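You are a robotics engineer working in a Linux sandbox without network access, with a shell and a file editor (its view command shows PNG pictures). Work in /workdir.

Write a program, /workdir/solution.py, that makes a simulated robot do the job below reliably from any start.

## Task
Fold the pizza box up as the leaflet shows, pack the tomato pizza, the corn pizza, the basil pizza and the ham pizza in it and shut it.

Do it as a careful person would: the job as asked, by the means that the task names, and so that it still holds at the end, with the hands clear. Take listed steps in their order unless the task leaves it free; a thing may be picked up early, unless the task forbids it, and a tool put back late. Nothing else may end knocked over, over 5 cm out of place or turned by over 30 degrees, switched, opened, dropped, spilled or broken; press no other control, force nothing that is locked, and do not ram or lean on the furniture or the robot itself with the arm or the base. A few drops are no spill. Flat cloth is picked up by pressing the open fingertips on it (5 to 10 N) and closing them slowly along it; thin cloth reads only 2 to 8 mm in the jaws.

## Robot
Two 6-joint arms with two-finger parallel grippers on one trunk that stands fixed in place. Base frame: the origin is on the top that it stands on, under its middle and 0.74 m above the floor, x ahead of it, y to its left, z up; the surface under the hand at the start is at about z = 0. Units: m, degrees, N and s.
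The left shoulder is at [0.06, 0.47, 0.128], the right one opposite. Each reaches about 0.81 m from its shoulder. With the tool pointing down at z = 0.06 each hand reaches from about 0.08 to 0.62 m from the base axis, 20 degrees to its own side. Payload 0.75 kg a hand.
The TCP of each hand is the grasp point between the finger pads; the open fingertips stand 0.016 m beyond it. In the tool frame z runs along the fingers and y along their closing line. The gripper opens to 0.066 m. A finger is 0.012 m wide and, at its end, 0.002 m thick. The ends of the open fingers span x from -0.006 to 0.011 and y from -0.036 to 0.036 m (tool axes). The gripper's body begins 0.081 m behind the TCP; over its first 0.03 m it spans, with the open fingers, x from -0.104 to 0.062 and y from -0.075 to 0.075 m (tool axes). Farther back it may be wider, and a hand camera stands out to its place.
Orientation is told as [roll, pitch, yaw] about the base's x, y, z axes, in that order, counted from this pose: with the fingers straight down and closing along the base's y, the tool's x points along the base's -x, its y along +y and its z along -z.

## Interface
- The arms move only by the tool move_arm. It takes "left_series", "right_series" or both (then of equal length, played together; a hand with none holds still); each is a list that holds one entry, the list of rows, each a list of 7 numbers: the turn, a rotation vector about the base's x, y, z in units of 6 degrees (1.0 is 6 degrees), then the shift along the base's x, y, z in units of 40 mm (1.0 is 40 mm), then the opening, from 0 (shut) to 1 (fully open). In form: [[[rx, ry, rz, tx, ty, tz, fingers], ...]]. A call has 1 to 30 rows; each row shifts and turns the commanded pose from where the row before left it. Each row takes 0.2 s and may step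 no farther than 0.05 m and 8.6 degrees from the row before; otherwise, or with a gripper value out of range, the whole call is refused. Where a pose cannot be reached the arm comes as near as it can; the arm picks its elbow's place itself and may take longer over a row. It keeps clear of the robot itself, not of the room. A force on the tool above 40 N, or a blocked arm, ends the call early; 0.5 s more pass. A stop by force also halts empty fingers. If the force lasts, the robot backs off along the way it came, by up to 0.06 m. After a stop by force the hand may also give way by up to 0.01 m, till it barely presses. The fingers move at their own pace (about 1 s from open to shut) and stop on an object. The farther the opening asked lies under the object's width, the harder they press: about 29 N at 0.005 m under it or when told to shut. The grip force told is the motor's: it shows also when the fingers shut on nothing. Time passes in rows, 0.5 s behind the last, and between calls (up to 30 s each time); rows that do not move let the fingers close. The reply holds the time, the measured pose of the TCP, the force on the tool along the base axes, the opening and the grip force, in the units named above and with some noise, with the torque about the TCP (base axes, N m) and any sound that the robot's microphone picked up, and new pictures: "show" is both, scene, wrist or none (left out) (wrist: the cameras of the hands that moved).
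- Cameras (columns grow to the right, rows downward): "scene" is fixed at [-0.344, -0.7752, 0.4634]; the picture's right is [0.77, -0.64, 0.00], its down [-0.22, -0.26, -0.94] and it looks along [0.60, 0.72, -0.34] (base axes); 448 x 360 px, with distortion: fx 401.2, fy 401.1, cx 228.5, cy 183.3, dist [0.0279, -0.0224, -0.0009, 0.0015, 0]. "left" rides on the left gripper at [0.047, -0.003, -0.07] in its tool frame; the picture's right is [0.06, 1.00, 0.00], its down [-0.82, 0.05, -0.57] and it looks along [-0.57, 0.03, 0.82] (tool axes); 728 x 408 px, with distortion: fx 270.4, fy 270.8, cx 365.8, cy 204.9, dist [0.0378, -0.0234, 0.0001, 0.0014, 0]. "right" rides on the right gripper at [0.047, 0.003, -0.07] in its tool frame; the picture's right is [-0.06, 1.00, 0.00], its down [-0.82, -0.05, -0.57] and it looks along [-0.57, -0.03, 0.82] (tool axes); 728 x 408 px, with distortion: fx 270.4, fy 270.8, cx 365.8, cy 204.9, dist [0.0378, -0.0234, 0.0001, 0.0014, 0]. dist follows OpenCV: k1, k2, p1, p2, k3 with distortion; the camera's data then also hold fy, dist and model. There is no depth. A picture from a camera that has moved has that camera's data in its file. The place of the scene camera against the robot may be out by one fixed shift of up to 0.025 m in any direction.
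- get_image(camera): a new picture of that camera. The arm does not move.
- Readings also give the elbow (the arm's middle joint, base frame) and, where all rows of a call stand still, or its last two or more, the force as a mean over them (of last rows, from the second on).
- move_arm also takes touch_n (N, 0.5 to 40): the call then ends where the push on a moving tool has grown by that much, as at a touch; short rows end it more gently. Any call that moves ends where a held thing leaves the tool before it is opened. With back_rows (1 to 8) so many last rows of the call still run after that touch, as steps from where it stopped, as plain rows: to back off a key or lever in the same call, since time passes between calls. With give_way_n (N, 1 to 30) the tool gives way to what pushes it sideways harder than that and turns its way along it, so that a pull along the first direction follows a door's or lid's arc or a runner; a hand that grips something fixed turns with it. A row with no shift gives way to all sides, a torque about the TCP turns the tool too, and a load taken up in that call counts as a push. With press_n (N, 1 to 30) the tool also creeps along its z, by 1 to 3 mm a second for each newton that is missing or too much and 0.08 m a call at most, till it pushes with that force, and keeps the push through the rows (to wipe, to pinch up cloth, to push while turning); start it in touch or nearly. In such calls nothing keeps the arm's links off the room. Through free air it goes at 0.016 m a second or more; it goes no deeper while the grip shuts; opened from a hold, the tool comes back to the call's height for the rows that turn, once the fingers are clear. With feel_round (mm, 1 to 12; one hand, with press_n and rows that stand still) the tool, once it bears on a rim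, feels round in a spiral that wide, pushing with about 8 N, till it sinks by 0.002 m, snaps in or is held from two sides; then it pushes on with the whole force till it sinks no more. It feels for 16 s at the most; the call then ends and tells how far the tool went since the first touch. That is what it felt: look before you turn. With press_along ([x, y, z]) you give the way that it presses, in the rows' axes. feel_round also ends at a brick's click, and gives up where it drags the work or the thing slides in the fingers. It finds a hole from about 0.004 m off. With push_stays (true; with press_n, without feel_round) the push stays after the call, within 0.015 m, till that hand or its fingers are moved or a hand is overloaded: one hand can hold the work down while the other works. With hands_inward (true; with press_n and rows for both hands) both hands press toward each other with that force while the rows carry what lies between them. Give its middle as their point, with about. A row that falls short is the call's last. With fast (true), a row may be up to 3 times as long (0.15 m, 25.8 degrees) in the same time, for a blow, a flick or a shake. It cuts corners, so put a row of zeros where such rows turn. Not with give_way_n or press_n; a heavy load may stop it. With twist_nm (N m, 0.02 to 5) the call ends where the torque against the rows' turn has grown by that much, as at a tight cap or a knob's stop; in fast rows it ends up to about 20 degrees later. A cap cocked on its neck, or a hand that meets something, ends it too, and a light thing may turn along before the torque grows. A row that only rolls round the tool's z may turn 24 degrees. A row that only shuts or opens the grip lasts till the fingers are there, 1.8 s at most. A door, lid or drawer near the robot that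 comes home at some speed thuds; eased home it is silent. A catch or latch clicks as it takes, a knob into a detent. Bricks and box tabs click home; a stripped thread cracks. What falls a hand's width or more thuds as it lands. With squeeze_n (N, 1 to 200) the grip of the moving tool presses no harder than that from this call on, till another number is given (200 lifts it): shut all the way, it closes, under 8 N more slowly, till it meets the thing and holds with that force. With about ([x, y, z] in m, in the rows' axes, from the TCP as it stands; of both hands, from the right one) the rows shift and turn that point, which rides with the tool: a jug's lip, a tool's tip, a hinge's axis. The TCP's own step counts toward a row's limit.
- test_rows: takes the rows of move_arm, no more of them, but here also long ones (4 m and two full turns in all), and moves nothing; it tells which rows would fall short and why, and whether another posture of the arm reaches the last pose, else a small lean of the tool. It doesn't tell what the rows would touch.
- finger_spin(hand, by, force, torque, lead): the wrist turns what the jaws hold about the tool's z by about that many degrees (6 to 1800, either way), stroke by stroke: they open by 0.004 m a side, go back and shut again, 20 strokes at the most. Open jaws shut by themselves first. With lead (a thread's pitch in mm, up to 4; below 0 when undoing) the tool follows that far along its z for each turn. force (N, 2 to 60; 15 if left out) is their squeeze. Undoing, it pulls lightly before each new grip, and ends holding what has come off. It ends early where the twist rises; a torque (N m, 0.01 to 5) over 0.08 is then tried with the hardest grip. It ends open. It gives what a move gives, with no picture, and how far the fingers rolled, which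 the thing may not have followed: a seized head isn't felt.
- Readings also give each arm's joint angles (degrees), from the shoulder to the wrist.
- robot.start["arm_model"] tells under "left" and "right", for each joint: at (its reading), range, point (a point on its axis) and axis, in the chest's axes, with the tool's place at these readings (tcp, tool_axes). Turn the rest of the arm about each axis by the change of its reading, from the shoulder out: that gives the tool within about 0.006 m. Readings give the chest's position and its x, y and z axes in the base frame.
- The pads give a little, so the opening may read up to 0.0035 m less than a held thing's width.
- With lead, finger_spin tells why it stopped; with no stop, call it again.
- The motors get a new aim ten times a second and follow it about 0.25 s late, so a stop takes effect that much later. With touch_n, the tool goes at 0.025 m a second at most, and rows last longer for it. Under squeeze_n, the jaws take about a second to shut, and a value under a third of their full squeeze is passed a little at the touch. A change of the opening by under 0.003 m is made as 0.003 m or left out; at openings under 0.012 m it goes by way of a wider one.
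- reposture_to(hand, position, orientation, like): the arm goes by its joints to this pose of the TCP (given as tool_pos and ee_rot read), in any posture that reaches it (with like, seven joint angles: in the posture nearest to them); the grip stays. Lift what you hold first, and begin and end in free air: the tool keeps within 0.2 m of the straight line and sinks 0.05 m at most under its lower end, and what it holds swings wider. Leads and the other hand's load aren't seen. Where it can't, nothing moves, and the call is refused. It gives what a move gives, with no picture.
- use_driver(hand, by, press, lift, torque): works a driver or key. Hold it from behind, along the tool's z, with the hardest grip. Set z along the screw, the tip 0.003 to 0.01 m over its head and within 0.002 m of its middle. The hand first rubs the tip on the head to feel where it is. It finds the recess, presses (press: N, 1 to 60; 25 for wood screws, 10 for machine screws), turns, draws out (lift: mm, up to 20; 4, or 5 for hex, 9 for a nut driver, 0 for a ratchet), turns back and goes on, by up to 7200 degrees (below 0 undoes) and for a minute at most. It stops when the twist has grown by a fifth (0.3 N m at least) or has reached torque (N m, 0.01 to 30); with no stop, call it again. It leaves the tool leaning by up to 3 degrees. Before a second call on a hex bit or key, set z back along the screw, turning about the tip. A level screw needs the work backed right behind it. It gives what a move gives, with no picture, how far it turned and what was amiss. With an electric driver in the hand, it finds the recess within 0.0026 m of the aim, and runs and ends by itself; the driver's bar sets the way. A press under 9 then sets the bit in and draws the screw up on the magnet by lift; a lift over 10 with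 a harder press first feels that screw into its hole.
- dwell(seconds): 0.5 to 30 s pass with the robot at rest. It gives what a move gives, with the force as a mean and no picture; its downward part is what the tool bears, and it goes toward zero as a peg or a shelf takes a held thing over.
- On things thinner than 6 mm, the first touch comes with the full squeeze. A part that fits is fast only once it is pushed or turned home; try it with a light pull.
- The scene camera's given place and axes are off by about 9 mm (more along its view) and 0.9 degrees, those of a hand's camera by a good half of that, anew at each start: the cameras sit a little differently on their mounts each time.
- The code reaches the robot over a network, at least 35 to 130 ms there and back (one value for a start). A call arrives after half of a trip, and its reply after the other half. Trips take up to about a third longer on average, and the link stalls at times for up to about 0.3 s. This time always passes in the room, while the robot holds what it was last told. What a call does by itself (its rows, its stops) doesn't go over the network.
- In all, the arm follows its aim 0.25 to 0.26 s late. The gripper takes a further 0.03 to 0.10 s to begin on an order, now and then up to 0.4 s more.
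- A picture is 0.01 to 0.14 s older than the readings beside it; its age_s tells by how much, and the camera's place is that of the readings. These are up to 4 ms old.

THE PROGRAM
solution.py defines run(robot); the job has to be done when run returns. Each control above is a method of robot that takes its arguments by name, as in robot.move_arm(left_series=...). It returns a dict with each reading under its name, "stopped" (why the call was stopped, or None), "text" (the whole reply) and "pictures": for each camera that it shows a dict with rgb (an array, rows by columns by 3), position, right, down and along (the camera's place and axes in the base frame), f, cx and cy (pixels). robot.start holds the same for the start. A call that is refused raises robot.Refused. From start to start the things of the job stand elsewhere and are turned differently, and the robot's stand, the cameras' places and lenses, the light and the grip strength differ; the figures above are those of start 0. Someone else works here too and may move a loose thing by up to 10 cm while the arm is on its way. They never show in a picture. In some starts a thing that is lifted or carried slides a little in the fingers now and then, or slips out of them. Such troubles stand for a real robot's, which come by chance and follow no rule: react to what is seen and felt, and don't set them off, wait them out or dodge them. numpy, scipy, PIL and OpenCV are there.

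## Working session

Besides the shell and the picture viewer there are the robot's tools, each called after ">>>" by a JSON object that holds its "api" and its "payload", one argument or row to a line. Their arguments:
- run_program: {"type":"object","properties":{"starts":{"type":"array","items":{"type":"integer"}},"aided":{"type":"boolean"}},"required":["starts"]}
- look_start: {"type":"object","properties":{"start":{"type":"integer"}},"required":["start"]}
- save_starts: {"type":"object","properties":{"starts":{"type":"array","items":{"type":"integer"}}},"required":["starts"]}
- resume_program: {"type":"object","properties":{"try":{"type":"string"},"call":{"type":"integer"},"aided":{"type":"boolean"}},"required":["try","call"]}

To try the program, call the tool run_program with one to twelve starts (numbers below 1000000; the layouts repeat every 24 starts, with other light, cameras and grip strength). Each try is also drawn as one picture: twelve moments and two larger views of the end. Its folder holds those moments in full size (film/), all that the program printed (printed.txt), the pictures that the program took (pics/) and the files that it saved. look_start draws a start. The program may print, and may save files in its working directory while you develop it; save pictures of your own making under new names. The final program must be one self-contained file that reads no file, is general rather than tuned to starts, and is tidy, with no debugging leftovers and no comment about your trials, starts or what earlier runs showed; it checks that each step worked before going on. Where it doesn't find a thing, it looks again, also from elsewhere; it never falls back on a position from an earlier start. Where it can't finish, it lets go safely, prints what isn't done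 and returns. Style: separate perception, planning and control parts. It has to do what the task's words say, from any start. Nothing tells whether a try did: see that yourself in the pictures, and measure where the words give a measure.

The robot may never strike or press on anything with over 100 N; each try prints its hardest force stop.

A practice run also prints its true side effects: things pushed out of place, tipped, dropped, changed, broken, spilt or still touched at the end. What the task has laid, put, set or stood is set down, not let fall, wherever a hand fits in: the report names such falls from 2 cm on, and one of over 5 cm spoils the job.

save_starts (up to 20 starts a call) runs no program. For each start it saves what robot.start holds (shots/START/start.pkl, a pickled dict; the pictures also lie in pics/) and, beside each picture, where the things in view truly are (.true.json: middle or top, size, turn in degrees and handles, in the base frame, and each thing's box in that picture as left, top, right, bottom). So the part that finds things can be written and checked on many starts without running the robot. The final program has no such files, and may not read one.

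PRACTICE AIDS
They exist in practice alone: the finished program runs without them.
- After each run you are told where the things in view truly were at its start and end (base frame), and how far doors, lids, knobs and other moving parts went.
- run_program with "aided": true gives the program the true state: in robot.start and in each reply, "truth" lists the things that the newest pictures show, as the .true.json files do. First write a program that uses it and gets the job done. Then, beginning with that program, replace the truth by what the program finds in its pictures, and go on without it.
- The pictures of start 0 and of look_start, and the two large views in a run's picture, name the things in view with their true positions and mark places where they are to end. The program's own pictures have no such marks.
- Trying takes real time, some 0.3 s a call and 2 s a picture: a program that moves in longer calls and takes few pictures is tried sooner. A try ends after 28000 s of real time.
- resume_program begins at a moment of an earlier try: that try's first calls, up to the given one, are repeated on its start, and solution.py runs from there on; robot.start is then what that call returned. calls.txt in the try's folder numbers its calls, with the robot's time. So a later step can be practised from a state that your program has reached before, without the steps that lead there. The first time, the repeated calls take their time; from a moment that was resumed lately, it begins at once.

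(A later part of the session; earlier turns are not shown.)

```bash
cd /workdir; python3 sm.py 098 | sed -E 's/(nfe|ffe|nbe|fbe|nw|fw)=-?[0-9]+ //g' | cut -c1-330
```

```text
===== 098_start1
#0 c0: @0(184,-67,11)
#1 c28: @8(171,-63,13) @13(195,-116,1) nw=22/26 @18(205,-115,-1) nbe=0/-5 nw=91
#2 c181: nfe=90
#3 c217: iw=20 fw=85/89 iw=34 iw=84
#4 c260: @31(197,-84,0) FW=18 iw=85/73
  snap 34 stand_up iw=73 wt=1 FW=90 err [ 2 -1 -1] 1
  snap 35 roll_over iw=121 FW=90 wt=59 err [ 3 -1 -1] 1 click click FW=66/89 wt=20/88 iw=76/91 FAIL@37L @38(198,-103,0) FAIL@39L FAIL@41L BW=38/0 nwg=-44/0 fwg=9/0 @44(199,-87,0) @45(197,-77,0)
  snap 46 stand_up wt=88 iw=92 FW=90 err [ 3 -9 -1] 0
  snap 47 roll_over iw=95 FW=90 wt=86 err [ 5 -8 -1] 0 wt=20/93 iw=75/86
#5 c420: @50(195,-28,0) FAIL@52L nbe=90
#6 c458: FAIL@57L FAIL@59L FAIL@61L FAIL@63L FAIL@65L FAIL@67L FAIL@69L
  !! FAILED Unfinished('the box is not to be seen') call 486 ['crease_lid:224', 'crease:130', 'inspect:123']
#6 c491: FAIL@71L FAIL@73L FAIL@75L FAIL@77L FAIL@79L FAIL@81L FAIL@83L
  !! FAILED Unfinished('the box is not to be seen') call 519 ['crease_lid:224', 'crease:130', 'inspect:123']
#6 c524: FAIL@85L FAIL@87L FAIL@89L FAIL@91L @93(200,-38,-2) lid=-23/0 lf=34/0 FAIL@94L FAIL@96L @99(201,-48,-1) FAIL@103L FAIL@105L FAIL@111L FAIL@113L FAIL@117L FAIL@119L @121(202,-64,-2) FAIL@125L
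  !! FAILED RuntimeError('too many failed looks') call 706 ['crease_lid:224', 'crease:130', 'inspect:117', 'look_from:101', 'look:97', 'observe:53']
  end call 706 t 2585
  snap 126 end wt=92 err [ 5 -4  0] 0
===== 098_start12
#0 c0: @0(194,-85,18)
#1 c28: @12(192,-113,1) nfe=0/-10 nbe=0/-10 nw=93
#2 c172: ffe=90
#3 c201: iw=23/20 iw=38/35 iw=84
#4 c245: @30(192,-82,0) FW=21 iw=84/74
  snap 33 stand_up iw=74 wt=1 FW=90 err [ 1 -1 -1] 0
  snap 34 roll_over iw=124 FW=90 wt=49 err [ 1 -1 -1] 0 click click FW=66/89 wt=21/92 iw=77/87 fw=90
  snap 38 stand_up wt=92 iw=87 FW=90 err [ 1 -2 -1] -0
  snap 39 roll_over iw=92 FW=90 wt=88 err [ 1 -2 -1] -0 FAIL@41L FAIL@43L
  snap 47 stand_up wt=92 iw=87 FW=90 err [ 1 -2 -1] -0
  snap 48 roll_over iw=91 FW=90 wt=89 err [ 1 -1 -1] -0 @49(196,-94,2)
  !! FAILED Unfinished("the front wall's tabs do not hold") call 457 ['roll_front_wall:146']
#4 c463: FAIL@50L @51(196,-110,2) @52(196,-91,2)
  snap 54 stand_up wt=93 iw=86 FW=90 err [ 1 -1 -1] -0
  snap 55 roll_over iw=93 FW=90 wt=87 err [ 1  0 -1] -0 FAIL@58L FAIL@59L FAIL@60L FAIL@62L FAIL@63L FAIL@64L FAIL@66L @69(192,-68,0) FAIL@70L @70(197,-86,0) FAIL@71L FAIL@72L FAIL@73L FAIL@74L
  !! FAILED RuntimeError('too many failed looks') call 577 ['roll_front_wall:125', 'place_box:201', 'inspect:117', 'look_from:101', 'look:97', 'observe:53']
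  end call 577 t 2107
  snap 75 end wt=93 iw=86 err [-6  3  0] 0
===== 098_start14
#0 c0: @0(165,121,-1)
#1 c28: [call 52] stops so far: 1, the hardest at 40 N | stopped in row 26 (left hand): the force on the tool passed its limit at 40 N (th @8(180,123,-2) @16(163,114,2) fw=90
#2 c181: @21(194,115,0) nfe=90
#3 c217: @27(196,126,0) iw=22/19 ffe=89/83 @28(196,136,-1) iw=35/31 ffe=89/82 @29(196,150,-2) iw=69/66 iw=85
#4 c275: @31(195,160,-3) @32(193,86,0) FW=19 iw=85/75
  snap 35 stand_up iw=75 FW=90 err [-2 -1  0] 0
  snap 36 roll_over iw=122 FW=91 wt=54 err [-1 -1 -1] 0 click click FW=87 wt=20/92 iw=76/87 ffe=89
#5 c361: @39(195,28,0) nbe=90
#6 c396: @45(196,17,0) lf=6 lf=24/28 lf=79 fwg=1/6 fwg=16/26 fwg=52 fwg=85 nwg=14/18 nwg=46 nwg=87
#7 c531: @59(189,7,2) BW=15
#8 c560: t(-110,-196) lid=8 t(-27,42) c(-124,-288) c(40,31) b(-22,-303) b(27,-37) h(-7,-210) h(-40,-27)
#9 c649: BW=89 lid=70 lf=95/98 lid=90/93 lf=89
  end call 682 t 2770
  snap 78 end wt=90 FW=89 BW=89 iw=89 lf=87 lid=93 fwg=88 err [-2  1  0] -0
===== 098_start18
#0 c0: @0(171,68,6)
#1 c28: @13(189,112,1) nw=92
#2 c189: @20(199,109,0) nfe=90
#3 c219: iw=23 iw=37 ffe=90/85 iw=80
#4 c257: @30(192,86,0) FW=21 iw=80/73
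  snap 33 stand_up iw=73 wt=1 FW=90 err [ 2  2 -1] 0
  snap 34 roll_over iw=120 FW=90 wt=59 err [ 3  2 -1] 0 click click FW=81/89 wt=18/91 iw=74/88 ffe=90
#5 c337: @37(194,26,0) nbe=90
#6 c371: lf=24 lf=87 @46(187,16,1) fwg=24/6 fwg=24/31 fwg=89 nwg=11/18 nwg=34 nwg=86
#7 c496: BW=14/17 lf=87/81
#8 c525: t(-172,-245) lid=8 t(-28,40) c(-134,-330) [call 558] right hand out of reach, approached as far as the arm can: row 4 (row 4: the arm would meet the robot's body; short by 
  !! FAILED Stopped('out of reach') call 558 ['pack_pizzas:143', 'pack:131', 'pick:93', 'go:191', 'move:187'] [call 560] right hand out of reach, approached as far as the arm can: row 1 (row 1: the arm would meet the robot's body; short by 
#8 c567: t(-28,41) c(-134,-329) [call 585] right hand out of reach, approached as far as the arm can: row 3 (row 3: the arm would meet the robot's body; short by 
  !! FAILED Stopped('out of reach') call 585 ['pack_pizzas:143', 'pack:131', 'pick:93', 'go:191', 'move:187'] [call 587] right hand out of reach, approached as far as the arm can: row 1 (row 1: the arm would meet the robot's body; short by 
#8 c594: t(-27,40) c(-135,-329) @66(184,4,2) c(43,30) b(-40,-284) b(26,-40) h(-77,-199) h(-42,-25)
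#9 c678: BW=88 lid=70 lf=96 lid=90 lf=89
  end call 712 t 2704
  snap 78 end wt=90 BW=88 FW=89 iw=90 lf=88 lid=92 err [0 5 0] 1
===== 098_start19
#0 c0: @0(193,-112,1)
#1 c28: @7(186,-113,-4) nw=17/21 @14(176,-112,0) fw=89
#2 c168: @20(197,-115,1) ffe=90
#3 c202: iw=22 iw=38/35 iw=73 iw=86
#4 c254: @31(197,-85,0) FW=21 iw=86/73
  snap 34 stand_up iw=73 wt=1 FW=90 err [ 3 -5 -1] 0
  snap 35 roll_over iw=122 FW=90 wt=55 err [ 3 -5 -1] 0 click click FW=78/89 wt=17/90 iw=73/90
  snap 39 stand_up wt=89 iw=90 FW=90 err [ 2 -5 -1] 0
  snap 40 roll_over iw=95 FW=90 wt=86 err [ 2 -5 -1] 0 FW=68/89 FAIL@43L FAIL@44L FAIL@45L @46(196,-98,0) FAIL@47L @50(194,-69,0) @51(195,-86,0)
  snap 53 stand_up wt=91 iw=88 FW=90 err [ 1 -5 -1] 0
  snap 54 roll_over iw=94 FW=90 wt=86 err [ 1 -5 -1] 0
#5 c486: @57(196,-26,1) nbe=90
#6 c520: lf=10 @64(193,-10,0) lf=22/25 lf=40 lf=80 fwg=-10/9 fwg=24/27 fwg=79 fwg=85 nwg=11/22 nwg=37/40 nwg=91
#7 c673: BW=15
#8 c702: t(-92,-175) lid=11/7 t(-25,43) c(-85,-268) c(39,27) b(-189,-275) b(-189,-275) b(29,-36) h(-195,-181) h(-43,-26)
#9 c811: @95(192,0,1) BW=90 lid=70 lf=94 lid=90/94 lf=89/86
  end call 843 t 3139
  snap 97 end wt=90 FW=89 BW=89 iw=90 lf=86 lid=94 fwg=88 err [-1 -2  0] 1
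===== 098_start2
#0 c0: @0(202,-74,-5)
#1 c28: nw=35/38 @12(177,-115,0) @15(165,-115,2) fw=91
#2 c176: @20(195,-112,1) ffe=90
#3 c213: iw=20 @27(194,-123,0) iw=39/35 iw=83
#4 c256: @30(194,-87,0) FW=20 iw=83/74
  snap 33 stand_up iw=74 wt=1 FW=90 err [ 2 -3 -1] 1
  snap 34 roll_over iw=122 FW=90 wt=54 err [ 2 -3 -1] 1 click click FW=83/89 wt=20/92 iw=76/87 nw=85/90 fw=90
#5 c336: @37(196,-27,1) nbe=90
#6 c371: lf=15 lf=42 lf=78 fwg=-1/14 fwg=31 fwg=88 nwg=6/14 nwg=28/32 @53(199,-16,-1) nwg=86
#7 c492: BW=16
#8 c521: t(-59,-222) lid=9 t(-30,43) c(-100,-307) c(37,29) b(-193,-261) b(-194,-262) b(29,-38) h(-153,-177) h(-153,-177) h(-44,-26)
#9 c628: BW=89 lid=70 lf=96 lid=90/93 lf=89
  end call 662 t 2514
  snap 76 end wt=90 BW=89 FW=89 iw=89 lf=87 lid=93 fwg=88 err [0 2 0] 1
===== 098_start23
#0 c0: @0(158,-71,-2)
#1 c28: @8(143,-73,1) @10(129,-75,2) @15(194,-113,1) nw=25/29 nfe=0/-11 nbe=0/-12 nw=93
#2 c204: nfe=90
#3 c234: @29(207,-113,-3) iw=20 iw=35 iw=85
#4 c279: @33(194,-85,-1) FW=22 iw=85/75
  snap 36 stand_up iw=75 wt=1 FW=90 err [ 4 -1 -1] -0
  snap 37 roll_over iw=121 FW=91 wt=58 err [ 4 -1 -1] -0 click click FW=86/90 wt=20/93 iw=76/86
#5 c358: @40(194,-27,0) nbe=90
#6 c391: lf=22/17 lf=45 lf=79 fwg=4/13 fwg=27/30 fwg=78 fwg=89 nwg=16/23 nwg=54 nwg=87
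#7 c529: BW=15
#8 c556: t(-16,-260) lid=8 t(-25,43) c(-66,-341) c(35,30) b(-153,-286) b(25,-35) h(-104,-206) h(-46,-26)
#9 c655: @77(194,-13,2) BW=89 lid=70 lf=96/103 lid=90 lf=89
  end call 690 t 2656
  snap 79 end BW=90 wt=91 FW=89 iw=88 lf=88 lid=92 fwg=90 err [3 0 0] 0
===== 098_start4
#0 c0: FAIL@0L @0(210,142,-7) FAIL@1L @2(187,96,-5) @6(198,99,-2)
#1 c34: @15(177,114,0) @18(167,112,2) fw=93
#2 c184: @23(193,115,0) ffe=90
#3 c221: iw=23 fw=85/92 @30(199,125,-3) iw=28 iw=85
#4 c281: @34(193,87,0) FW=20 iw=83/76
  snap 37 stand_up iw=76 wt=1 FW=90 err [ 0  2 -1] -0
  snap 38 roll_over iw=123 FW=90 wt=51 err [ 1  2 -1] -0 click click FW=85/89 wt=20/92 iw=76/87
#5 c361: @41(193,26,0) nbe=90
#6 c396: lf=26 lf=80 fwg=6 fwg=20/27 fwg=52 fwg=85 nwg=14/18 nwg=46 nwg=87
#7 c522: BW=15/18
#8 c549: t(-86,-219) lid=7 t(-26,42) c(-79,-312) c(40,27) b(24,-303) b(25,-37) h(17,-210) h(17,-209) h(-44,-25)
#9 c655: @78(191,15,2) BW=90 lid=70 lf=96 lid=90 lf=89
  end call 689 t 2632
  snap 80 end BW=90 wt=91 FW=89 iw=88 lf=88 lid=92 fwg=88 err [-1  6  0] -0
===== 098_start5
#0 c0: @0(181,64,-3)
#1 c28: @8(162,64,-2) @13(190,114,0) nfe=0/-13 nbe=0/-13
#2 c166: @24(200,111,0) nfe=90
#3 c196: iw=22 fw=86/92 iw=31 iw=79/76
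#4 c237: @30(193,84,0) FW=20
  snap 33 stand_up iw=74 wt=1 FW=90 err [ 7  1 -1] 0
  snap 34 roll_over iw=122 FW=91 wt=57 err [7 2 0] 1 click click FW=65/89 wt=23/90 iw=79/89
  snap 38 stand_up wt=90 iw=89 FW=90 err [ 4 -2 -1] 0
  snap 39 roll_over iw=92 FW=90 wt=88 err [ 5 -2 -1] 0 @40(198,96,2) @42(195,106,0) @43(194,63,0) @44(195,84,0)
  snap 46 stand_up wt=93 iw=86 FW=90 err [ 3 -2 -1] -0
  snap 47 roll_over iw=90 FW=90 wt=91 err [ 4 -1 -1] 1 @48(194,95,1)
  !! FAILED Unfinished("the front wall's tabs do not hold") call 459 ['roll_front_wall:146']
#4 c465: FAIL@49L FAIL@50L iw=76/86 FAIL@51L FAIL@52L FAIL@53L FAIL@54L FAIL@55L FAIL@56L FAIL@57L FAIL@58L @59(194,116,1) BW=17/0 FAIL@60L @60(194,84,0) FAIL@61L @63(191,62,0)
  snap 64 stand_up wt=93 iw=86 FW=90 err [ 5 -3 -1] 1
  snap 65 roll_over iw=90 FW=90 wt=91 err [ 6 -2 -1] 1 @67(191,87,1) @68(190,76,1)
  snap 69 stand_up wt=93 iw=86 FW=91 err [ 7 -9 -1] 1 [call 572] stops so far: 1, the hardest at 43 N | stopped in row 1 (left hand): the force on the tool passed its limit at 43 N (th
  !! FAILED Stopped('stopped in row 1 (left hand): the force on the tool passed its limit at 43 N (the readings are from after the stop); the commanded pose is now the measured one') call 572 ['roll_front_wall:130', 'g:104', 'roll_over:86', 'track:197', 'go:191'
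#4 c582: @70(196,66,4) FAIL@71L @71(194,83,0) FAIL@72L FAIL@73L FAIL@74L FAIL@75L
  snap 79 stand_up wt=93 iw=86 FW=90 err [ 7  1 -1] 0
  snap 80 roll_over iw=93 FW=90 wt=88 err [ 8  1 -1] 0 wt=19/95
  snap 84 stand_up wt=93 iw=86 FW=90 err [ 8  0 -1] 0
  snap 85 roll_over iw=91 FW=90 wt=89 err [ 8  0 -1] 0
  snap 89 stand_up wt=93 iw=86 FW=90 err [ 7  0 -1] 0
  snap 90 roll_over iw=93 FW=90 wt=88 err [ 8  0 -1] 1
  !! FAILED Unfinished("the front wall's tabs do not hold") call 782 ['roll_front_wall:146']
  end call 788 t 2584
  snap 92 end err [ 5 -1  0] 0
===== 098_start7
#0 c0: @0(173,129,5)
#1 c28: @12(177,114,0) @15(167,112,2) fw=89
#2 c169: @20(195,116,0) nfe=90
#3 c203: @26(200,126,-2) iw=22/19 iw=37/33 iw=82
#4 c245: @30(191,89,0) FW=22 iw=82/74
  snap 33 stand_up iw=74 wt=1 FW=90 err [ 0 -1  0] -1
  snap 34 roll_over iw=123 FW=90 wt=47 err [ 0 -1 -1] 0 click click FW=85/89 wt=20/92 iw=76/87
#5 c325: @37(193,27,0) nbe=90
#6 c359: lf=27/24 lf=78 fwg=4 fwg=19/26 fwg=53 fwg=87 nwg=17/22 @53(204,14,-2) nwg=51 nwg=90
#7 c488: BW=15/18
#8 c515: t(-56,-225) lid=10 t(-27,43) c(-35,-316) c(41,28) b(64,-292) b(30,-39) h(44,-201) h(-40,-27)
#9 c614: BW=90 lid=69 lf=96/91 @75(201,4,-2) lid=90/94 lf=89/86
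  end call 648 t 2463
  snap 76 end wt=90 BW=89 FW=89 iw=89 lf=86 lid=94 fwg=88 err [-2  1  0] 0
```

```bash
cd /workdir && wc -l src/*.py && cat src/g_front.py
```

```text
  145 src/a_geometry.py
  106 src/a_model.py
  402 src/b_perception.py
   65 src/c_pizza.py
  233 src/d_control.py
  224 src/e_bench.py
  224 src/f_fold.py
  146 src/g_front.py
  156 src/h_lid.py
  143 src/i_pack.py
   32 src/z_run.py
 1876 total


class FrontWall:
    """The front hand raises the front wall and rolls the inner wall over the ears; the lid hand seats its tabs."""

    ALONG = 48          # where along the wall the front hand works
    ROLL = 33           # degrees by which that hand is rolled as it raises the wall
    BACKING = 35        # height at which its outer fingertip backs the wall
    HINGE = np.array([-91.5, 1.5])

    def __init__(self, bench):
        self.bench, self.arms, self.hand = bench, bench.arms, bench.front_hand

    def at(self, outer, roll, opening, push=(0, 0)):
        """The outer fingertip at this y and z, with the closing line rolled up toward the lid."""
        middle = outer + opening / 2 * np.array([cos(roll), sin(roll)])
        return self.bench.aim((self.ALONG, *middle), (0, sin(roll), -cos(roll)), (-1, 0, 0), opening, (0, *push))

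    def lifted(self, angle, opening, back=0):
        """The fingers on both sides of the standing inner wall, with the front wall this far off the table."""
        lean = 0.35 * angle
        fingers = np.array([0, -sin(lean), -cos(lean)])
        folds = {"front wall": angle, "wall top": 0, "inner wall": 90 + lean - angle}
        return self.bench.aim(self.bench.on_panel("inner wall", (0, -178, 1.5), folds) - back * fingers,
                              fingers, (-1, 0, 0), opening)

    def raised(self, angle, newtons=2.5):
        """The outer finger bears the wall at this angle, first by its top corner and then by its face."""
        up, out = np.array([-cos(angle), sin(angle)]), np.array([-sin(angle), -cos(angle)])
        across = np.array([cos(self.ROLL), sin(self.ROLL)])
        face = self.HINGE + (self.BACKING - 1.5) * up + 1.5 * out
        corner = self.HINGE + 58.5 * up + 1.5 * out
        return self.at(face + across * min(0, (corner - face) @ across), self.ROLL, 66, -out * newtons)

    def rolled(self, angle):
        """The inner fingertip bears on the inner wall, which slopes down into the box by this angle."""
        top = np.interp(angle, [52, 70, 90], [0, 45, 90])
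        crease = np.array([-91.5 + 7 * sin(top), 51.5 + 7 * cos(top)])
        inner = crease + 36 * np.array([cos(angle), -sin(angle)]) + 1.5 * np.array([sin(angle), cos(angle)])
        outer = np.array([-93, min(self.BACKING + np.interp(angle, [-20, 10], [8, 0]), inner[1])])
        span = inner - outer
        push = np.interp(angle, [0, 15], [2.5, 0]), -np.interp(angle, [0, 10, 50, 90], [0, 2.5, 2.5, 0])
        return self.at(outer, np.degrees(np.arctan2(span[1], span[0])), np.hypot(*span), push)

    def pinch(self, z, opening=0, newtons=0):
        return self.at(np.array([-87.5 - opening / 2, z]), 0, opening, (0, -newtons))

    def top(self, z, newtons=0):
        """The lid hand's shut fingers on the wall's top."""
        return self.bench.aim((-60, -85.5, z), (0.15, -0.2, -1), (0, 1, 0), 3, -newtons * UP)

    def see(self):
        self.bench.inspect(self.hand, lambda: self.bench.vantage(0, -170, (0, -1, 0), 150))

    def prise(self):
        """Lifts the front wall by the inner wall, till it rests high enough for a finger to pass under it."""
        arms, hand, world = self.arms, self.hand, self.bench.world
        for bend in (42, 46, 50):
            angle = world.angle("front wall")
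            if angle >= 14:
                return
            self.bench.travel(hand, self.lifted(angle, 50, 35))
            arms.go(hand, self.lifted(angle, 50), step=0.01)
            arms.go(hand, self.lifted(angle, 0), self.lifted(angle, 0), squeeze_n=20)
            if self.bench.holds_card(hand):
                arms.go(hand, *[self.lifted(up, 0) for up in sweep(angle, bend, 3)])
                arms.dwell(8)
                arms.go(hand, *[self.lifted(down, 0) for down in sweep(bend, 22, 3)])
            free = hand.aim.but(opening=50 * MM)
            arms.go(hand, free, free.shifted(-0.04 * free.axes[:, 2]), step=0.012)
            world.expect("front wall", 20, 10)
            world.expect("inner wall", world.angle("inner wall"), 5)
            self.see()
        raise Unfinished("the front wall does not stay off the table")

    def stand_up(self):
        angle = self.bench.world.angle("front wall")
        start = self.raised(angle, 0).shifted(self.bench.way((0, -6, 0)) * MM)
        self.bench.travel(self.hand, start.shifted(-0.09 * start.axes[:, 2]))
        self.arms.go(self.hand, start.shifted(-0.02 * start.axes[:, 2]), start, step=0.012)
        self.arms.track(self.hand, *[self.raised(a) for a in sweep(angle, 90, 4)], *[self.raised(90)] * 3, rows=4)

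    def roll_over(self):
        arms, hand = self.arms, self.hand
        over_edge = self.at(np.array([-93, self.BACKING + 8]), 41, 66, (2.5, 0))
        arms.track(hand, over_edge, *[self.rolled(angle) for angle in sweep(-21, 60, 3)], squeeze_n=15)
        hand.bias *= 0.5
        arms.go(hand, self.pinch(24, 0, 6), squeeze_n=13)
        arms.go(hand, self.pinch(12, 0, 10), step=0.004)
        arms.go(hand, self.pinch(12), self.pinch(12), squeeze_n=20)
        arms.go(hand, self.pinch(12), squeeze_n=12)

    def seat_tabs(self):
        """A pinch at the wall's foot brings the tabs over their slots; as it opens, the push on top sends them home."""
        arms, hand, presser = self.arms, self.hand, self.bench.lid_hand
        self.bench.unhold(presser)
        self.bench.travel(presser, self.top(100).shifted(self.bench.way((0, 60, 0)) * MM))
        arms.go(presser, self.top(80), self.top(64))
        arms.settle(presser)
        arms.go(presser, self.top(57), self.top(55, 12), self.top(53, 24), step=0.004)
        arms.go(hand, self.pinch(10, 0, 8), self.pinch(7, 0, 10), step=0.003)
        clicks = arms.clicks
        for attempt in range(6):
            arms.go(hand, *[self.pinch(8, 0, 4)] * 3, squeeze_n=200 if attempt else 22)
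            arms.go(hand, *[self.pinch(8, 14)] * 3)
            if arms.clicks >= clicks + 2:
                break
            arms.go(presser, self.top(53, 25 + attempt))
        arms.go(hand, self.pinch(9, 20), squeeze_n=200)
        arms.dwell(6)
        return arms.clicks > clicks

    def leave(self):
        """The front hand goes back the way it came, which frees it whether the wall holds or not."""
        arms, hand, presser = self.arms, self.hand, self.bench.lid_hand
        arms.go(presser, self.top(56), self.top(80), self.top(110).shifted(self.bench.way((0, 100, 0)) * MM))
        back = [self.rolled(angle) for angle in sweep(60, 0, 10)] + [self.raised(angle) for angle in (90, 70, 45)]
        back = [aim.but(push=(0, 0, 0), opening=min(Hand.FULL, aim.opening + 6 * MM)) for aim in back]
        arms.go(hand, *back, back[-1].shifted(-0.09 * back[-1].axes[:, 2]), step=0.012)


def roll_front_wall(bench):
    wall, world, hand, holder = FrontWall(bench), bench.world, bench.front_hand, bench.lid_hand
    for _ in range(3):
        bench.place_box("far", 0.195, 0.085)
        bench.hold(holder, 60)
        wall.see()
        wall.prise()
        wall.stand_up()
        wall.roll_over()
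        clicked = wall.seat_tabs()
        wall.leave()
        world.loosen(5 * MM, 2)
        for name, held, sprung in (("front wall", (88, 20), (48, 15)), ("wall top", (91, 2), (20, 5)),
                                   ("inner wall", (88, 2), (76, 5))):
            world.expect(name, *(held if clicked else sprung))
        wall.see()
        bench.park(hand)
        if world.angle("front wall") > 80:
            for name in Box.NAMES:
                if name.endswith(("wall", "top", "front ear")) and name != "back wall":
                    world.expect(name, 89.5, 1)
            return
        world.expect("wall top", 20, 5)
        world.expect("inner wall", 76, 5)
    raise Unfinished("the front wall's tabs do not hold")
```

```bash
cd /workdir && cat src/d_control.py src/e_bench.py
```

```text
# =============================================================== control

class Aim:
    """A place for the fingertips: pose, opening, and a push that acts lever along the closing line."""

    def __init__(self, position, axes, opening, push=(0, 0, 0), lever=0.0):
        self.position = np.array(position, float)
        self.axes = axes
        self.opening = opening
        self.push = np.array(push, float)
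        self.lever = lever

    @property
    def firm(self):
        return np.linalg.norm(self.push) >= 3

    def but(self, **changes):
        return Aim(**{**vars(self), **changes})

    def shifted(self, shift):
        return self.but(position=self.position + shift)

    def toward(self, other, share):
        mix = lambda a, b: a + (b - a) * share
        return Aim(mix(self.position, other.position), rot(rotvec(other.axes @ self.axes.T) * share) @ self.axes,
                   mix(self.opening, other.opening), mix(self.push, other.push), mix(self.lever, other.lever))


class Hand:
    """One arm: its readings, its commanded pose, and the feed-forward for its soft joints."""

    FULL = 0.066
    PLAY = np.radians([0.37, 0.55, 0.47, 0.2, 0.17, 0.33])       # lag that friction causes
    SAG = np.radians([0.0, 0.15, 0.14, 1.0, 0.5, 0.0])          # per N m of the arm's weight
    MOST_BIAS = np.radians([1.5, 1.2, 1.2, 3.0, 2.5, 2.0])
    STIFFNESS = np.array([135.0, 245.0, 228.0, 50.0, 95.0, 25.0])

    def __init__(self, name, start):
        self.name = name
        self.model = ArmModel(start["arm_model"][name], np.array(start["chest position"]))
        self.mount = None       # the camera's pose from the fingertips
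        self.white = None       # the colour in which the camera shows the table
        self.bias = np.zeros(6)
        self.lean = np.zeros(6)
        self.read(start)
        self.commanded = self.model.chain(self.q)[:2]
        self.was_halted = True
        self.aim, self.aim_q = Aim(*self.pose(), self.opening), self.q

    def read(self, reply):
        get = lambda key: np.array(reply[f"{self.name}_{key}"], float)
        coarse = np.radians(get("joint angles"))[ArmModel.JOINTS]
        self.q, ok = self.model.solve(get("tool_pos"), from_rpy(get("ee_rot")), coarse)
        if not ok or np.abs(self.q - coarse).max() > 0.01:
            self.q = coarse
        self.opening = float(get("gripper_width"))
        self.force = get("wrist_force")
        self.grip = float(get("finger_force"))

    def pose(self):
        return self.model.tip(self.q)

    def tips(self, toward):
        """The two fingertips, the one that lies toward this direction last."""
        position, axes = self.pose()
        half = axes[:, 1] * np.sign(axes[:, 1] @ toward) * self.opening / 2
        return position - half, position + half

    def miss(self):
        return self.pose()[0] - self.aim.position

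    def within_reach(self, aim):
        """The aim, drawn toward the shoulder till the arm reaches it with a little to spare."""
        inward = unit((self.model.shoulder - aim.position) * [1, 1, 0]) * 15 * MM
        for steps in range(12):
            if self.model.posture(aim.position + (steps - 1) * inward, aim.axes) is not None:
                return aim.shifted(steps * inward)
        return aim

    def correct(self, correction):
        """Takes new corrections of the arm, and restates the aim with them."""
        self.model.correction = correction
        position, axes = self.model.tip(self.aim_q)
        self.aim = self.aim.but(position=position, axes=axes)

    def halted(self):
        """After a stop the robot holds the hand where it stands."""
        self.was_halted = True
        self.commanded = self.model.chain(self.q - self.SAG * self.model.weight_torque(self.q))[:2]

    def learn(self, share=1.0):
        """Puts what the joints miss into the feed-forward; a joint that has to turn back takes up its play."""
        miss = self.aim_q - self.q
        self.bias = np.clip(self.bias + share * miss, -self.MOST_BIAS, self.MOST_BIAS)
        self.lean = np.where(np.abs(miss) > np.radians(0.08), np.sign(miss), self.lean)

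    def strain(self, q, aim):
        """How far the joints' command must lie ahead for the aim's push."""
        return self.model.force_torque(q, aim.push, aim.lever) / self.STIFFNESS

    def rows(self, aims):
        """Rows of move_arm for a series of close aims; advances the commanded pose.

        In free air a joint keeps its lag; against something firm it lags only while it turns."""
        rows, q, lean, (position, axes) = [], self.aim_q, self.lean, self.commanded
        for aim in aims:
            new_q, ok = self.model.reach(aim.position, aim.axes, q)
            if not ok:
                raise Unfinished(f"the {self.name} hand cannot reach {aim.position.round(3)}")
            kept = 0.0 if aim.firm else lean
            lean, q = np.clip(kept + (new_q - q) / np.radians(0.15), -1, 1), new_q
            ahead = self.PLAY * lean - self.SAG * self.model.weight_torque(q) + self.bias + self.strain(q, aim)
            p, m, _, _ = self.model.chain(q + ahead)
            spin, shift = np.degrees(rotvec(m @ axes.T)), p - position
            spin *= min(1.0, 8.5 / (np.linalg.norm(spin) + 1e-9))
            shift *= min(1.0, 0.049 / (np.linalg.norm(shift) + 1e-9))
            position, axes = position + shift, rot(np.radians(spin)) @ axes
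            rows.append([*map(float, spin / 6), *map(float, shift / 0.04),
                         float(np.clip(aim.opening / self.FULL, 0, 1))])
        return rows, (aims[-1], q, lean, (position, axes))

    def commit(self, state):
        self.aim, self.aim_q, self.lean, self.commanded = state


def spaced(start, aims, step, degrees):
    """The way through the aims, cut into rows no longer than step and degrees."""
    series = []
    for aim in aims:
        far = max(np.linalg.norm(aim.position - start.position) / step,
                  np.degrees(np.linalg.norm(rotvec(aim.axes @ start.axes.T))) / degrees,
                  abs(aim.opening - start.opening) / 0.015,
                  np.linalg.norm(aim.push - start.push) / 3)
        count = max(1, int(np.ceil(far - 1e-6)))
        series += [start.toward(aim, (k + 1) / count) for k in range(count)]
        start = aim
    return series


class Arms:
    """Moves the hands and takes their pictures."""

    def __init__(self, robot):
        self.robot = robot
        self.hands = {name: Hand(name, robot.start) for name in ("left", "right")}
        self.clicks = 0

    def call(self, control, **arguments):
        """Calls a control of the robot and takes in its readings."""
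        try:
            reply = getattr(self.robot, control)(**arguments)
        except self.robot.Refused as refusal:
            raise Unfinished(f"{control} was refused: {refusal}") from refusal
        for hand in self.hands.values() if control != "get_image" else ():
            hand.read(reply)
        self.clicks += reply["text"].count("click")
        return reply

    def restart(self, hand, q):
        """Sends a hand in free air to these joint angles, which makes its commanded pose known."""
        position, axes = hand.model.chain(q)[:2]
        self.call("reposture_to", hand=hand.name, position=[float(v) for v in position],
                  orientation=[float(v) for v in to_rpy(axes)], like=[float(v) for v in np.insert(np.degrees(q), 2, 0)])
        hand.commanded, hand.was_halted = (position, axes), False
        hand.aim, hand.aim_q, hand.bias = Aim(*hand.pose(), hand.aim.opening), hand.q, np.zeros(6)

    def move(self, ways, step=0.03, degrees=6.5, **options):
        """Takes each hand of {hand: [aims]} through its aims, the hands together."""
        series = {hand: spaced(hand.aim, aims, step, degrees) for hand, aims in ways.items()}
        count, first = max(len(aims) + aims[-1].firm for aims in series.values()), 0
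        while first < count:
            parts = {hand: (aims + aims[-1:] * count)[first:min(first + 30, count)] for hand, aims in series.items()}
            rows = {f"{hand.name}_series": [hand.rows(aims)[0]] for hand, aims in parts.items()}
            reply = self.call("move_arm", **rows, **options)
            short = [float(gap) for gap in re.findall(r"short by ([\d.]+) m", reply["text"])]
            stopped = reply["stopped"] or ("out of reach" if max(short, default=0) > 3 * MM else "")
            row = re.search(r"row (\d+)", stopped)
            done = int(row[1]) if row else 30
            for hand, aims in parts.items():
                hand.commit(hand.rows(aims[:max(done, 1)])[1])
            for hand in self.hands.values() if stopped else ():
                hand.halted()
                series.setdefault(hand, [hand.aim])
            if stopped and "left the tool" not in stopped:
                raise Stopped(stopped)
            first += max(done - bool(stopped), 1)

    def go(self, hand, *aims, **options):
        self.move({hand: list(aims)}, **options)

    def track(self, hand, *aims, rows=3, **options):
        """Goes through the aims in short calls, and after each makes up for what the load has bent the arm."""
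        series = spaced(hand.aim, aims, 4 * MM, 4.0)
        for first in range(0, len(series), rows):
            self.go(hand, *series[first:first + rows], **options)
            hand.learn(0.7)

    def travel(self, hand, goal, height):
        """Takes a hand through free air: up to this height, across with the wrist unwinding, and down."""
        raised = lambda aim: aim.but(push=(0, 0, 0)).shifted(UP * max(0, height - aim.position[2]))
        if hand.was_halted:
            self.go(hand, raised(hand.aim))
            self.restart(hand, hand.q)
        hand.bias = np.zeros(6)
        start, end, model = raised(hand.aim), raised(goal), hand.model
        first, last = model.reach(start.position, start.axes, hand.aim_q)[0], model.posture(end.position, end.axes)
        if last is None:
            raise Unfinished(f"the {hand.name} hand cannot reach {end.position.round(3)}")
        across = []
        for share in np.linspace(0, 1, int(np.abs(last - first).max() / np.radians(15)) + 2)[1:-1]:
            q = first + (last - first) * share
            position, axes = model.tip(q)
            aim = start.toward(end, share).but(axes=axes)
            across.append(aim if model.reach(aim.position, axes, q)[1] else aim.but(position=position))
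        self.go(hand, start, *across, end, goal)

    def settle(self, hand, within=1.0 * MM, tries=3):
        """Corrects a hand in free air by its readings."""
        for _ in range(tries):
            turned = np.linalg.norm(rotvec(hand.pose()[1] @ hand.aim.axes.T))
            near = np.linalg.norm(hand.miss()) < within and turned < np.radians(0.5)
            hand.learn()
            if near:
                break
            self.go(hand, hand.aim)

    def dwell(self, seconds):
        self.call("dwell", seconds=seconds)

    def picture(self, name):
        return self.call("get_image", camera=name)["pictures"][name]


# =============================================================== planning: the hands at the box

DOWN = (0, 0, -1)
SIDES = {"near": -1, "far": 1}


def cos(degrees):
    return np.cos(np.radians(degrees))


def sin(degrees):
    return np.sin(np.radians(degrees))


def sweep(first, last, step):
    """Values from first to last, both included, no more than step apart."""
    return np.linspace(first, last, int(np.ceil(abs(last - first) / step)) + 1)


class Bench:
    """The two hands at the box. Places are in mm and, like directions, in the box's frame."""

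    CLEAR = 0.11        # height of the fingertips at which a hand crosses over the box's walls

    def __init__(self, robot):
        self.arms = Arms(robot)
        self.world = World(self.arms.hands)
        self.lid_hand = self.front_hand = None
        self.lid_side = 0       # sign of the base's y toward the lid

    # ---- places

    def way(self, direction):
        return self.world.frame()[1] @ np.array(direction, float)

    def local(self, position):
        origin, axes = self.world.frame()
        return (position - origin) @ axes / MM

    def aim(self, place, fingers, camera, opening=66, push=(0, 0, 0)):
        return Aim(self.world.frame()[0] + self.way(place) * MM, tool_axes(self.way(fingers), self.way(camera)),
                   opening * MM, self.way(push))

    def panel(self, name, folds=None):
        """Matrix and shift of a panel, with some creases at other angles than they have now."""
        angles = [np.radians((folds or {}).get(crease, self.world.angle(crease))) for crease in Box.NAMES]
        mats, shifts = panel_poses(angles, (np.zeros(3), np.eye(3)))
        return mats[Box.NAMES.index(name)], shifts[Box.NAMES.index(name)] / MM

    def on_panel(self, name, flat, folds=None):
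        mat, shift = self.panel(name, folds)
        return mat @ flat + shift

    def side(self, hand):
        """Sign of the box's y toward a hand's shoulder."""
        return 1 if hand is self.lid_hand else -1

    # ---- moves in free air

    def travel(self, hand, goal, height=0.0):
        self.arms.travel(hand, goal, max(self.CLEAR, height))

    def park(self, hand, height=0.0):
        side = np.sign(hand.model.shoulder[1])
        self.travel(hand, Aim([0.24, 0.36 * side, 0.25], tool_axes(DOWN, [-0.3, side, 0]), Hand.FULL), height)

    def let_go(self, hand):
        """Takes the load off a hand wherever it is, opens it a little and draws it back along its fingers."""
        position, axes = hand.pose()
        free = Aim(position, axes, min(Hand.FULL, hand.opening + 12 * MM))
        hand.aim, hand.aim_q, hand.bias = free.but(opening=hand.aim.opening), hand.q, np.zeros(6)
        back = unit(UP - axes[:, 2]) * max(20 * MM, self.CLEAR - position[2])
        self.arms.go(hand, free, free, free.shifted(back), step=0.012)

    def clear_hands(self):
        """After a mishap both hands let go, part and draw back, as far as they can."""
        hands = list(self.arms.hands.values())
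        for hand in hands:
            with suppress(Unfinished):
                self.let_go(hand)
        for hand in hands:
            with suppress(Unfinished):
                if hand.pose()[0][2] > 0.09:
                    self.arms.go(hand, hand.aim.shifted([0, 0.05 * np.sign(hand.model.shoulder[1]), 0]))
        for height in (0.22, 0.22, 0.0):
            for hand in hands[:]:
                with suppress(Unfinished):
                    self.park(hand, height)
                    hands.remove(hand)
        self.world.loosen(10 * MM, 4)

    # ---- looking

    def look(self, hand, wary=False):
        return self.world.observe(hand, self.arms.picture(hand.name), wary)

    def look_from(self, hand, spot, height=0.0, wary=False):
        self.travel(hand, hand.within_reach(spot), height)
        return self.look(hand, wary)

    def vantage(self, x, y, camera, high=135):
        """A pose from which the camera looks steeply down."""
        return self.aim((x, y, high), 0.3 * np.array(camera) + DOWN, camera)

    def overview(self, hand, out=130, high=170):
        return self.vantage(0, out * self.side(hand), (0, self.side(hand), 0), high)

    def inspect(self, hand, spot, height=0.0):
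        """Looks at the box from a spot that goes with it; goes after the box if it has moved.

        Where a look fails, the hand looks from higher up and then from beside the spot."""
        failed = 0
        for _ in range(7):
            goal, aside = spot(), self.way((8 * failed * (-1) ** failed, 0, 8 * failed)) * MM
            if not self.look_from(hand, goal.shifted(aside), height, wary=failed > 1):
                wider = self.overview(hand, 130, 170).shifted(2 * aside)
                self.look_from(hand, wider, max(0.17, height), wary=failed > 0)
                failed += 1
            elif np.linalg.norm(spot().position - goal.position) < 25 * MM:
                return
        raise Unfinished("the box is not to be seen")

    def find_box(self):
        """Finds the flat blank, and with it where the cameras and the fingertips truly are."""
        self.world.loosen(0.03, 8, self.rough_place())
        self.lid_side = np.sign(np.sin(self.world.place[2]))
        self.lid_hand, self.front_hand = list(self.arms.hands.values())[::int(self.lid_side)]
        for hand in (self.lid_hand, self.front_hand):
            side = self.side(hand)
            self.find_camera(hand)
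            self.inspect(hand, lambda: self.overview(hand))
            for x, lean, camera in ((0.19, 0.1, (-1, 1)), (0.21, -0.2, (1, 0.6))):
                y = self.lid_side * side
                spot = Aim([x, self.world.place[1] + 0.11 * y, 0.12],
                           tool_axes([lean, 0, -1], [camera[0], camera[1] * y, 0]), Hand.FULL)
                self.look_from(hand, spot)
            self.park(hand)

    def rough_place(self):
        """Both hands look over the table, from elsewhere if need be, till one place of the blank stands out."""
        for x, y, z in ((0.2, 0.26, 0.2), (0.22, 0.18, 0.25), (0.16, 0.34, 0.28)):
            views = []
            for hand in self.arms.hands.values():
                side = np.sign(hand.model.shoulder[1])
                hand.aim = hand.aim.but(opening=Hand.FULL)
                self.arms.restart(hand, hand.model.posture(np.array([x, y * side, z]), from_rpy([0, 20, -70 * side])))
                picture = self.arms.picture(hand.name)
                hand.white = table_colour(picture)
                views.append(View(picture, hand.white))
            finds = [[search_place(view, [0.2, 0.08 * side, side * np.pi / 2], self.world.angles, 0.12, 42)
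                      for view in views] for side in (1, -1)]
            worse, better = sorted(finds, key=lambda find: find[0][1] + find[1][1])
            place, score = max(better, key=lambda find: find[1])
            if score > 15 and score > 1.3 * max(find[1] for find in worse):
                return place
        raise Unfinished("the flat box is not to be seen")

    def find_camera(self, hand):
        """Measures how a hand's camera sits, by the outline of the fingers against the card."""
        best = 0
        for out in (110, 150, 70):
            spot, shots = hand.within_reach(self.overview(hand, out, 130)), []
            self.travel(hand, spot)
            for opening in (Hand.FULL / 2, Hand.FULL):
                self.arms.go(hand, *[spot.but(opening=opening)] * 4)
                view, (position, axes) = View(self.arms.picture(hand.name), hand.white), hand.pose()
                mount = (shots[0][0].position, shots[0][0].axes) if shots else ((view.position - position) @ axes,
                                                                              axes.T @ view.axes)
                shots.append((view.at(*mount), hand.opening))
            mount, quality = fit_mount(shots)
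            if quality > best:
                hand.mount, best = mount, quality
            if best > 0.7:
                return
        if best < 0.4:
            raise Unfinished(f"the {hand.name} camera does not show its fingers")

    # ---- holding and moving the box

    @staticmethod
    def holds_card(hand):
        return hand.opening > 0.9 * MM

    def hold(self, hand, y, newtons=20):
        """Presses the box's bottom down with both fingertips."""
        side = self.side(hand)
        touch = self.aim((0, y, 3), (0, -0.55 * side, -1), (0, side, 0))
        self.travel(hand, touch.shifted(10 * MM * UP))
        self.arms.go(hand, touch, touch.but(push=-newtons * UP), step=0.005)

    def unhold(self, hand):
        free = hand.aim.but(push=(0, 0, 0))
        self.arms.go(hand, free, free.shifted((self.CLEAR - free.position[2]) * UP))

    def place_box(self, side, x, y):
        """Carries the box by a side wall till it stands square at this place (y counts toward the lid)."""
        hand, goal = self.lid_hand, np.array([x, y * self.lid_side, np.pi / 2 * self.lid_side])
        for attempt in range(4):
            self.inspect(hand, lambda: self.vantage(60 * SIDES[side], 110, (0, 1, 0)))
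            miss = np.abs(self.world.place - goal)
            if miss[:2].max() < (7 + 2 * attempt) * MM and miss[2] < np.radians(3 + attempt):
                return
            self.carry(hand, f"{side} wall", goal)
        raise Unfinished("the box does not stay where it is put")

    def carry(self, hand, wall, goal):
        arms, world, place = self.arms, self.world, self.world.place
        grip = self.aim(self.on_panel(wall, (105 * np.sign(Box.PANELS[wall][1][0]), 20, 1.5)), DOWN, (0, 1, 0), 0)
        self.travel(hand, grip.but(opening=50 * MM))
        arms.go(hand, grip, grip, squeeze_n=200)
        if self.holds_card(hand):
            before, spin = hand.pose(), rot(UP * (goal[2] - place[2]))
            end = grip.but(position=spin @ (grip.position - [*place[:2], 0]) + [*goal[:2], 0], axes=spin @ grip.axes)
            arms.go(hand, grip.shifted(4 * MM * UP), end.shifted(4 * MM * UP), end, step=0.01, degrees=3)
            position, axes = hand.pose()
            turned = rotvec(axes @ before[1].T)[2]
            middle = position + rot(UP * turned) @ ([*place[:2], 0] - before[0])
            world.loosen(0, 0, [*middle[:2], place[2] + turned])
        free = hand.aim.but(opening=50 * MM)
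        arms.go(hand, free, free.shifted(60 * MM * UP))
        world.loosen(5 * MM, 2)
        world.expect(wall, world.angle(wall), 4)
```

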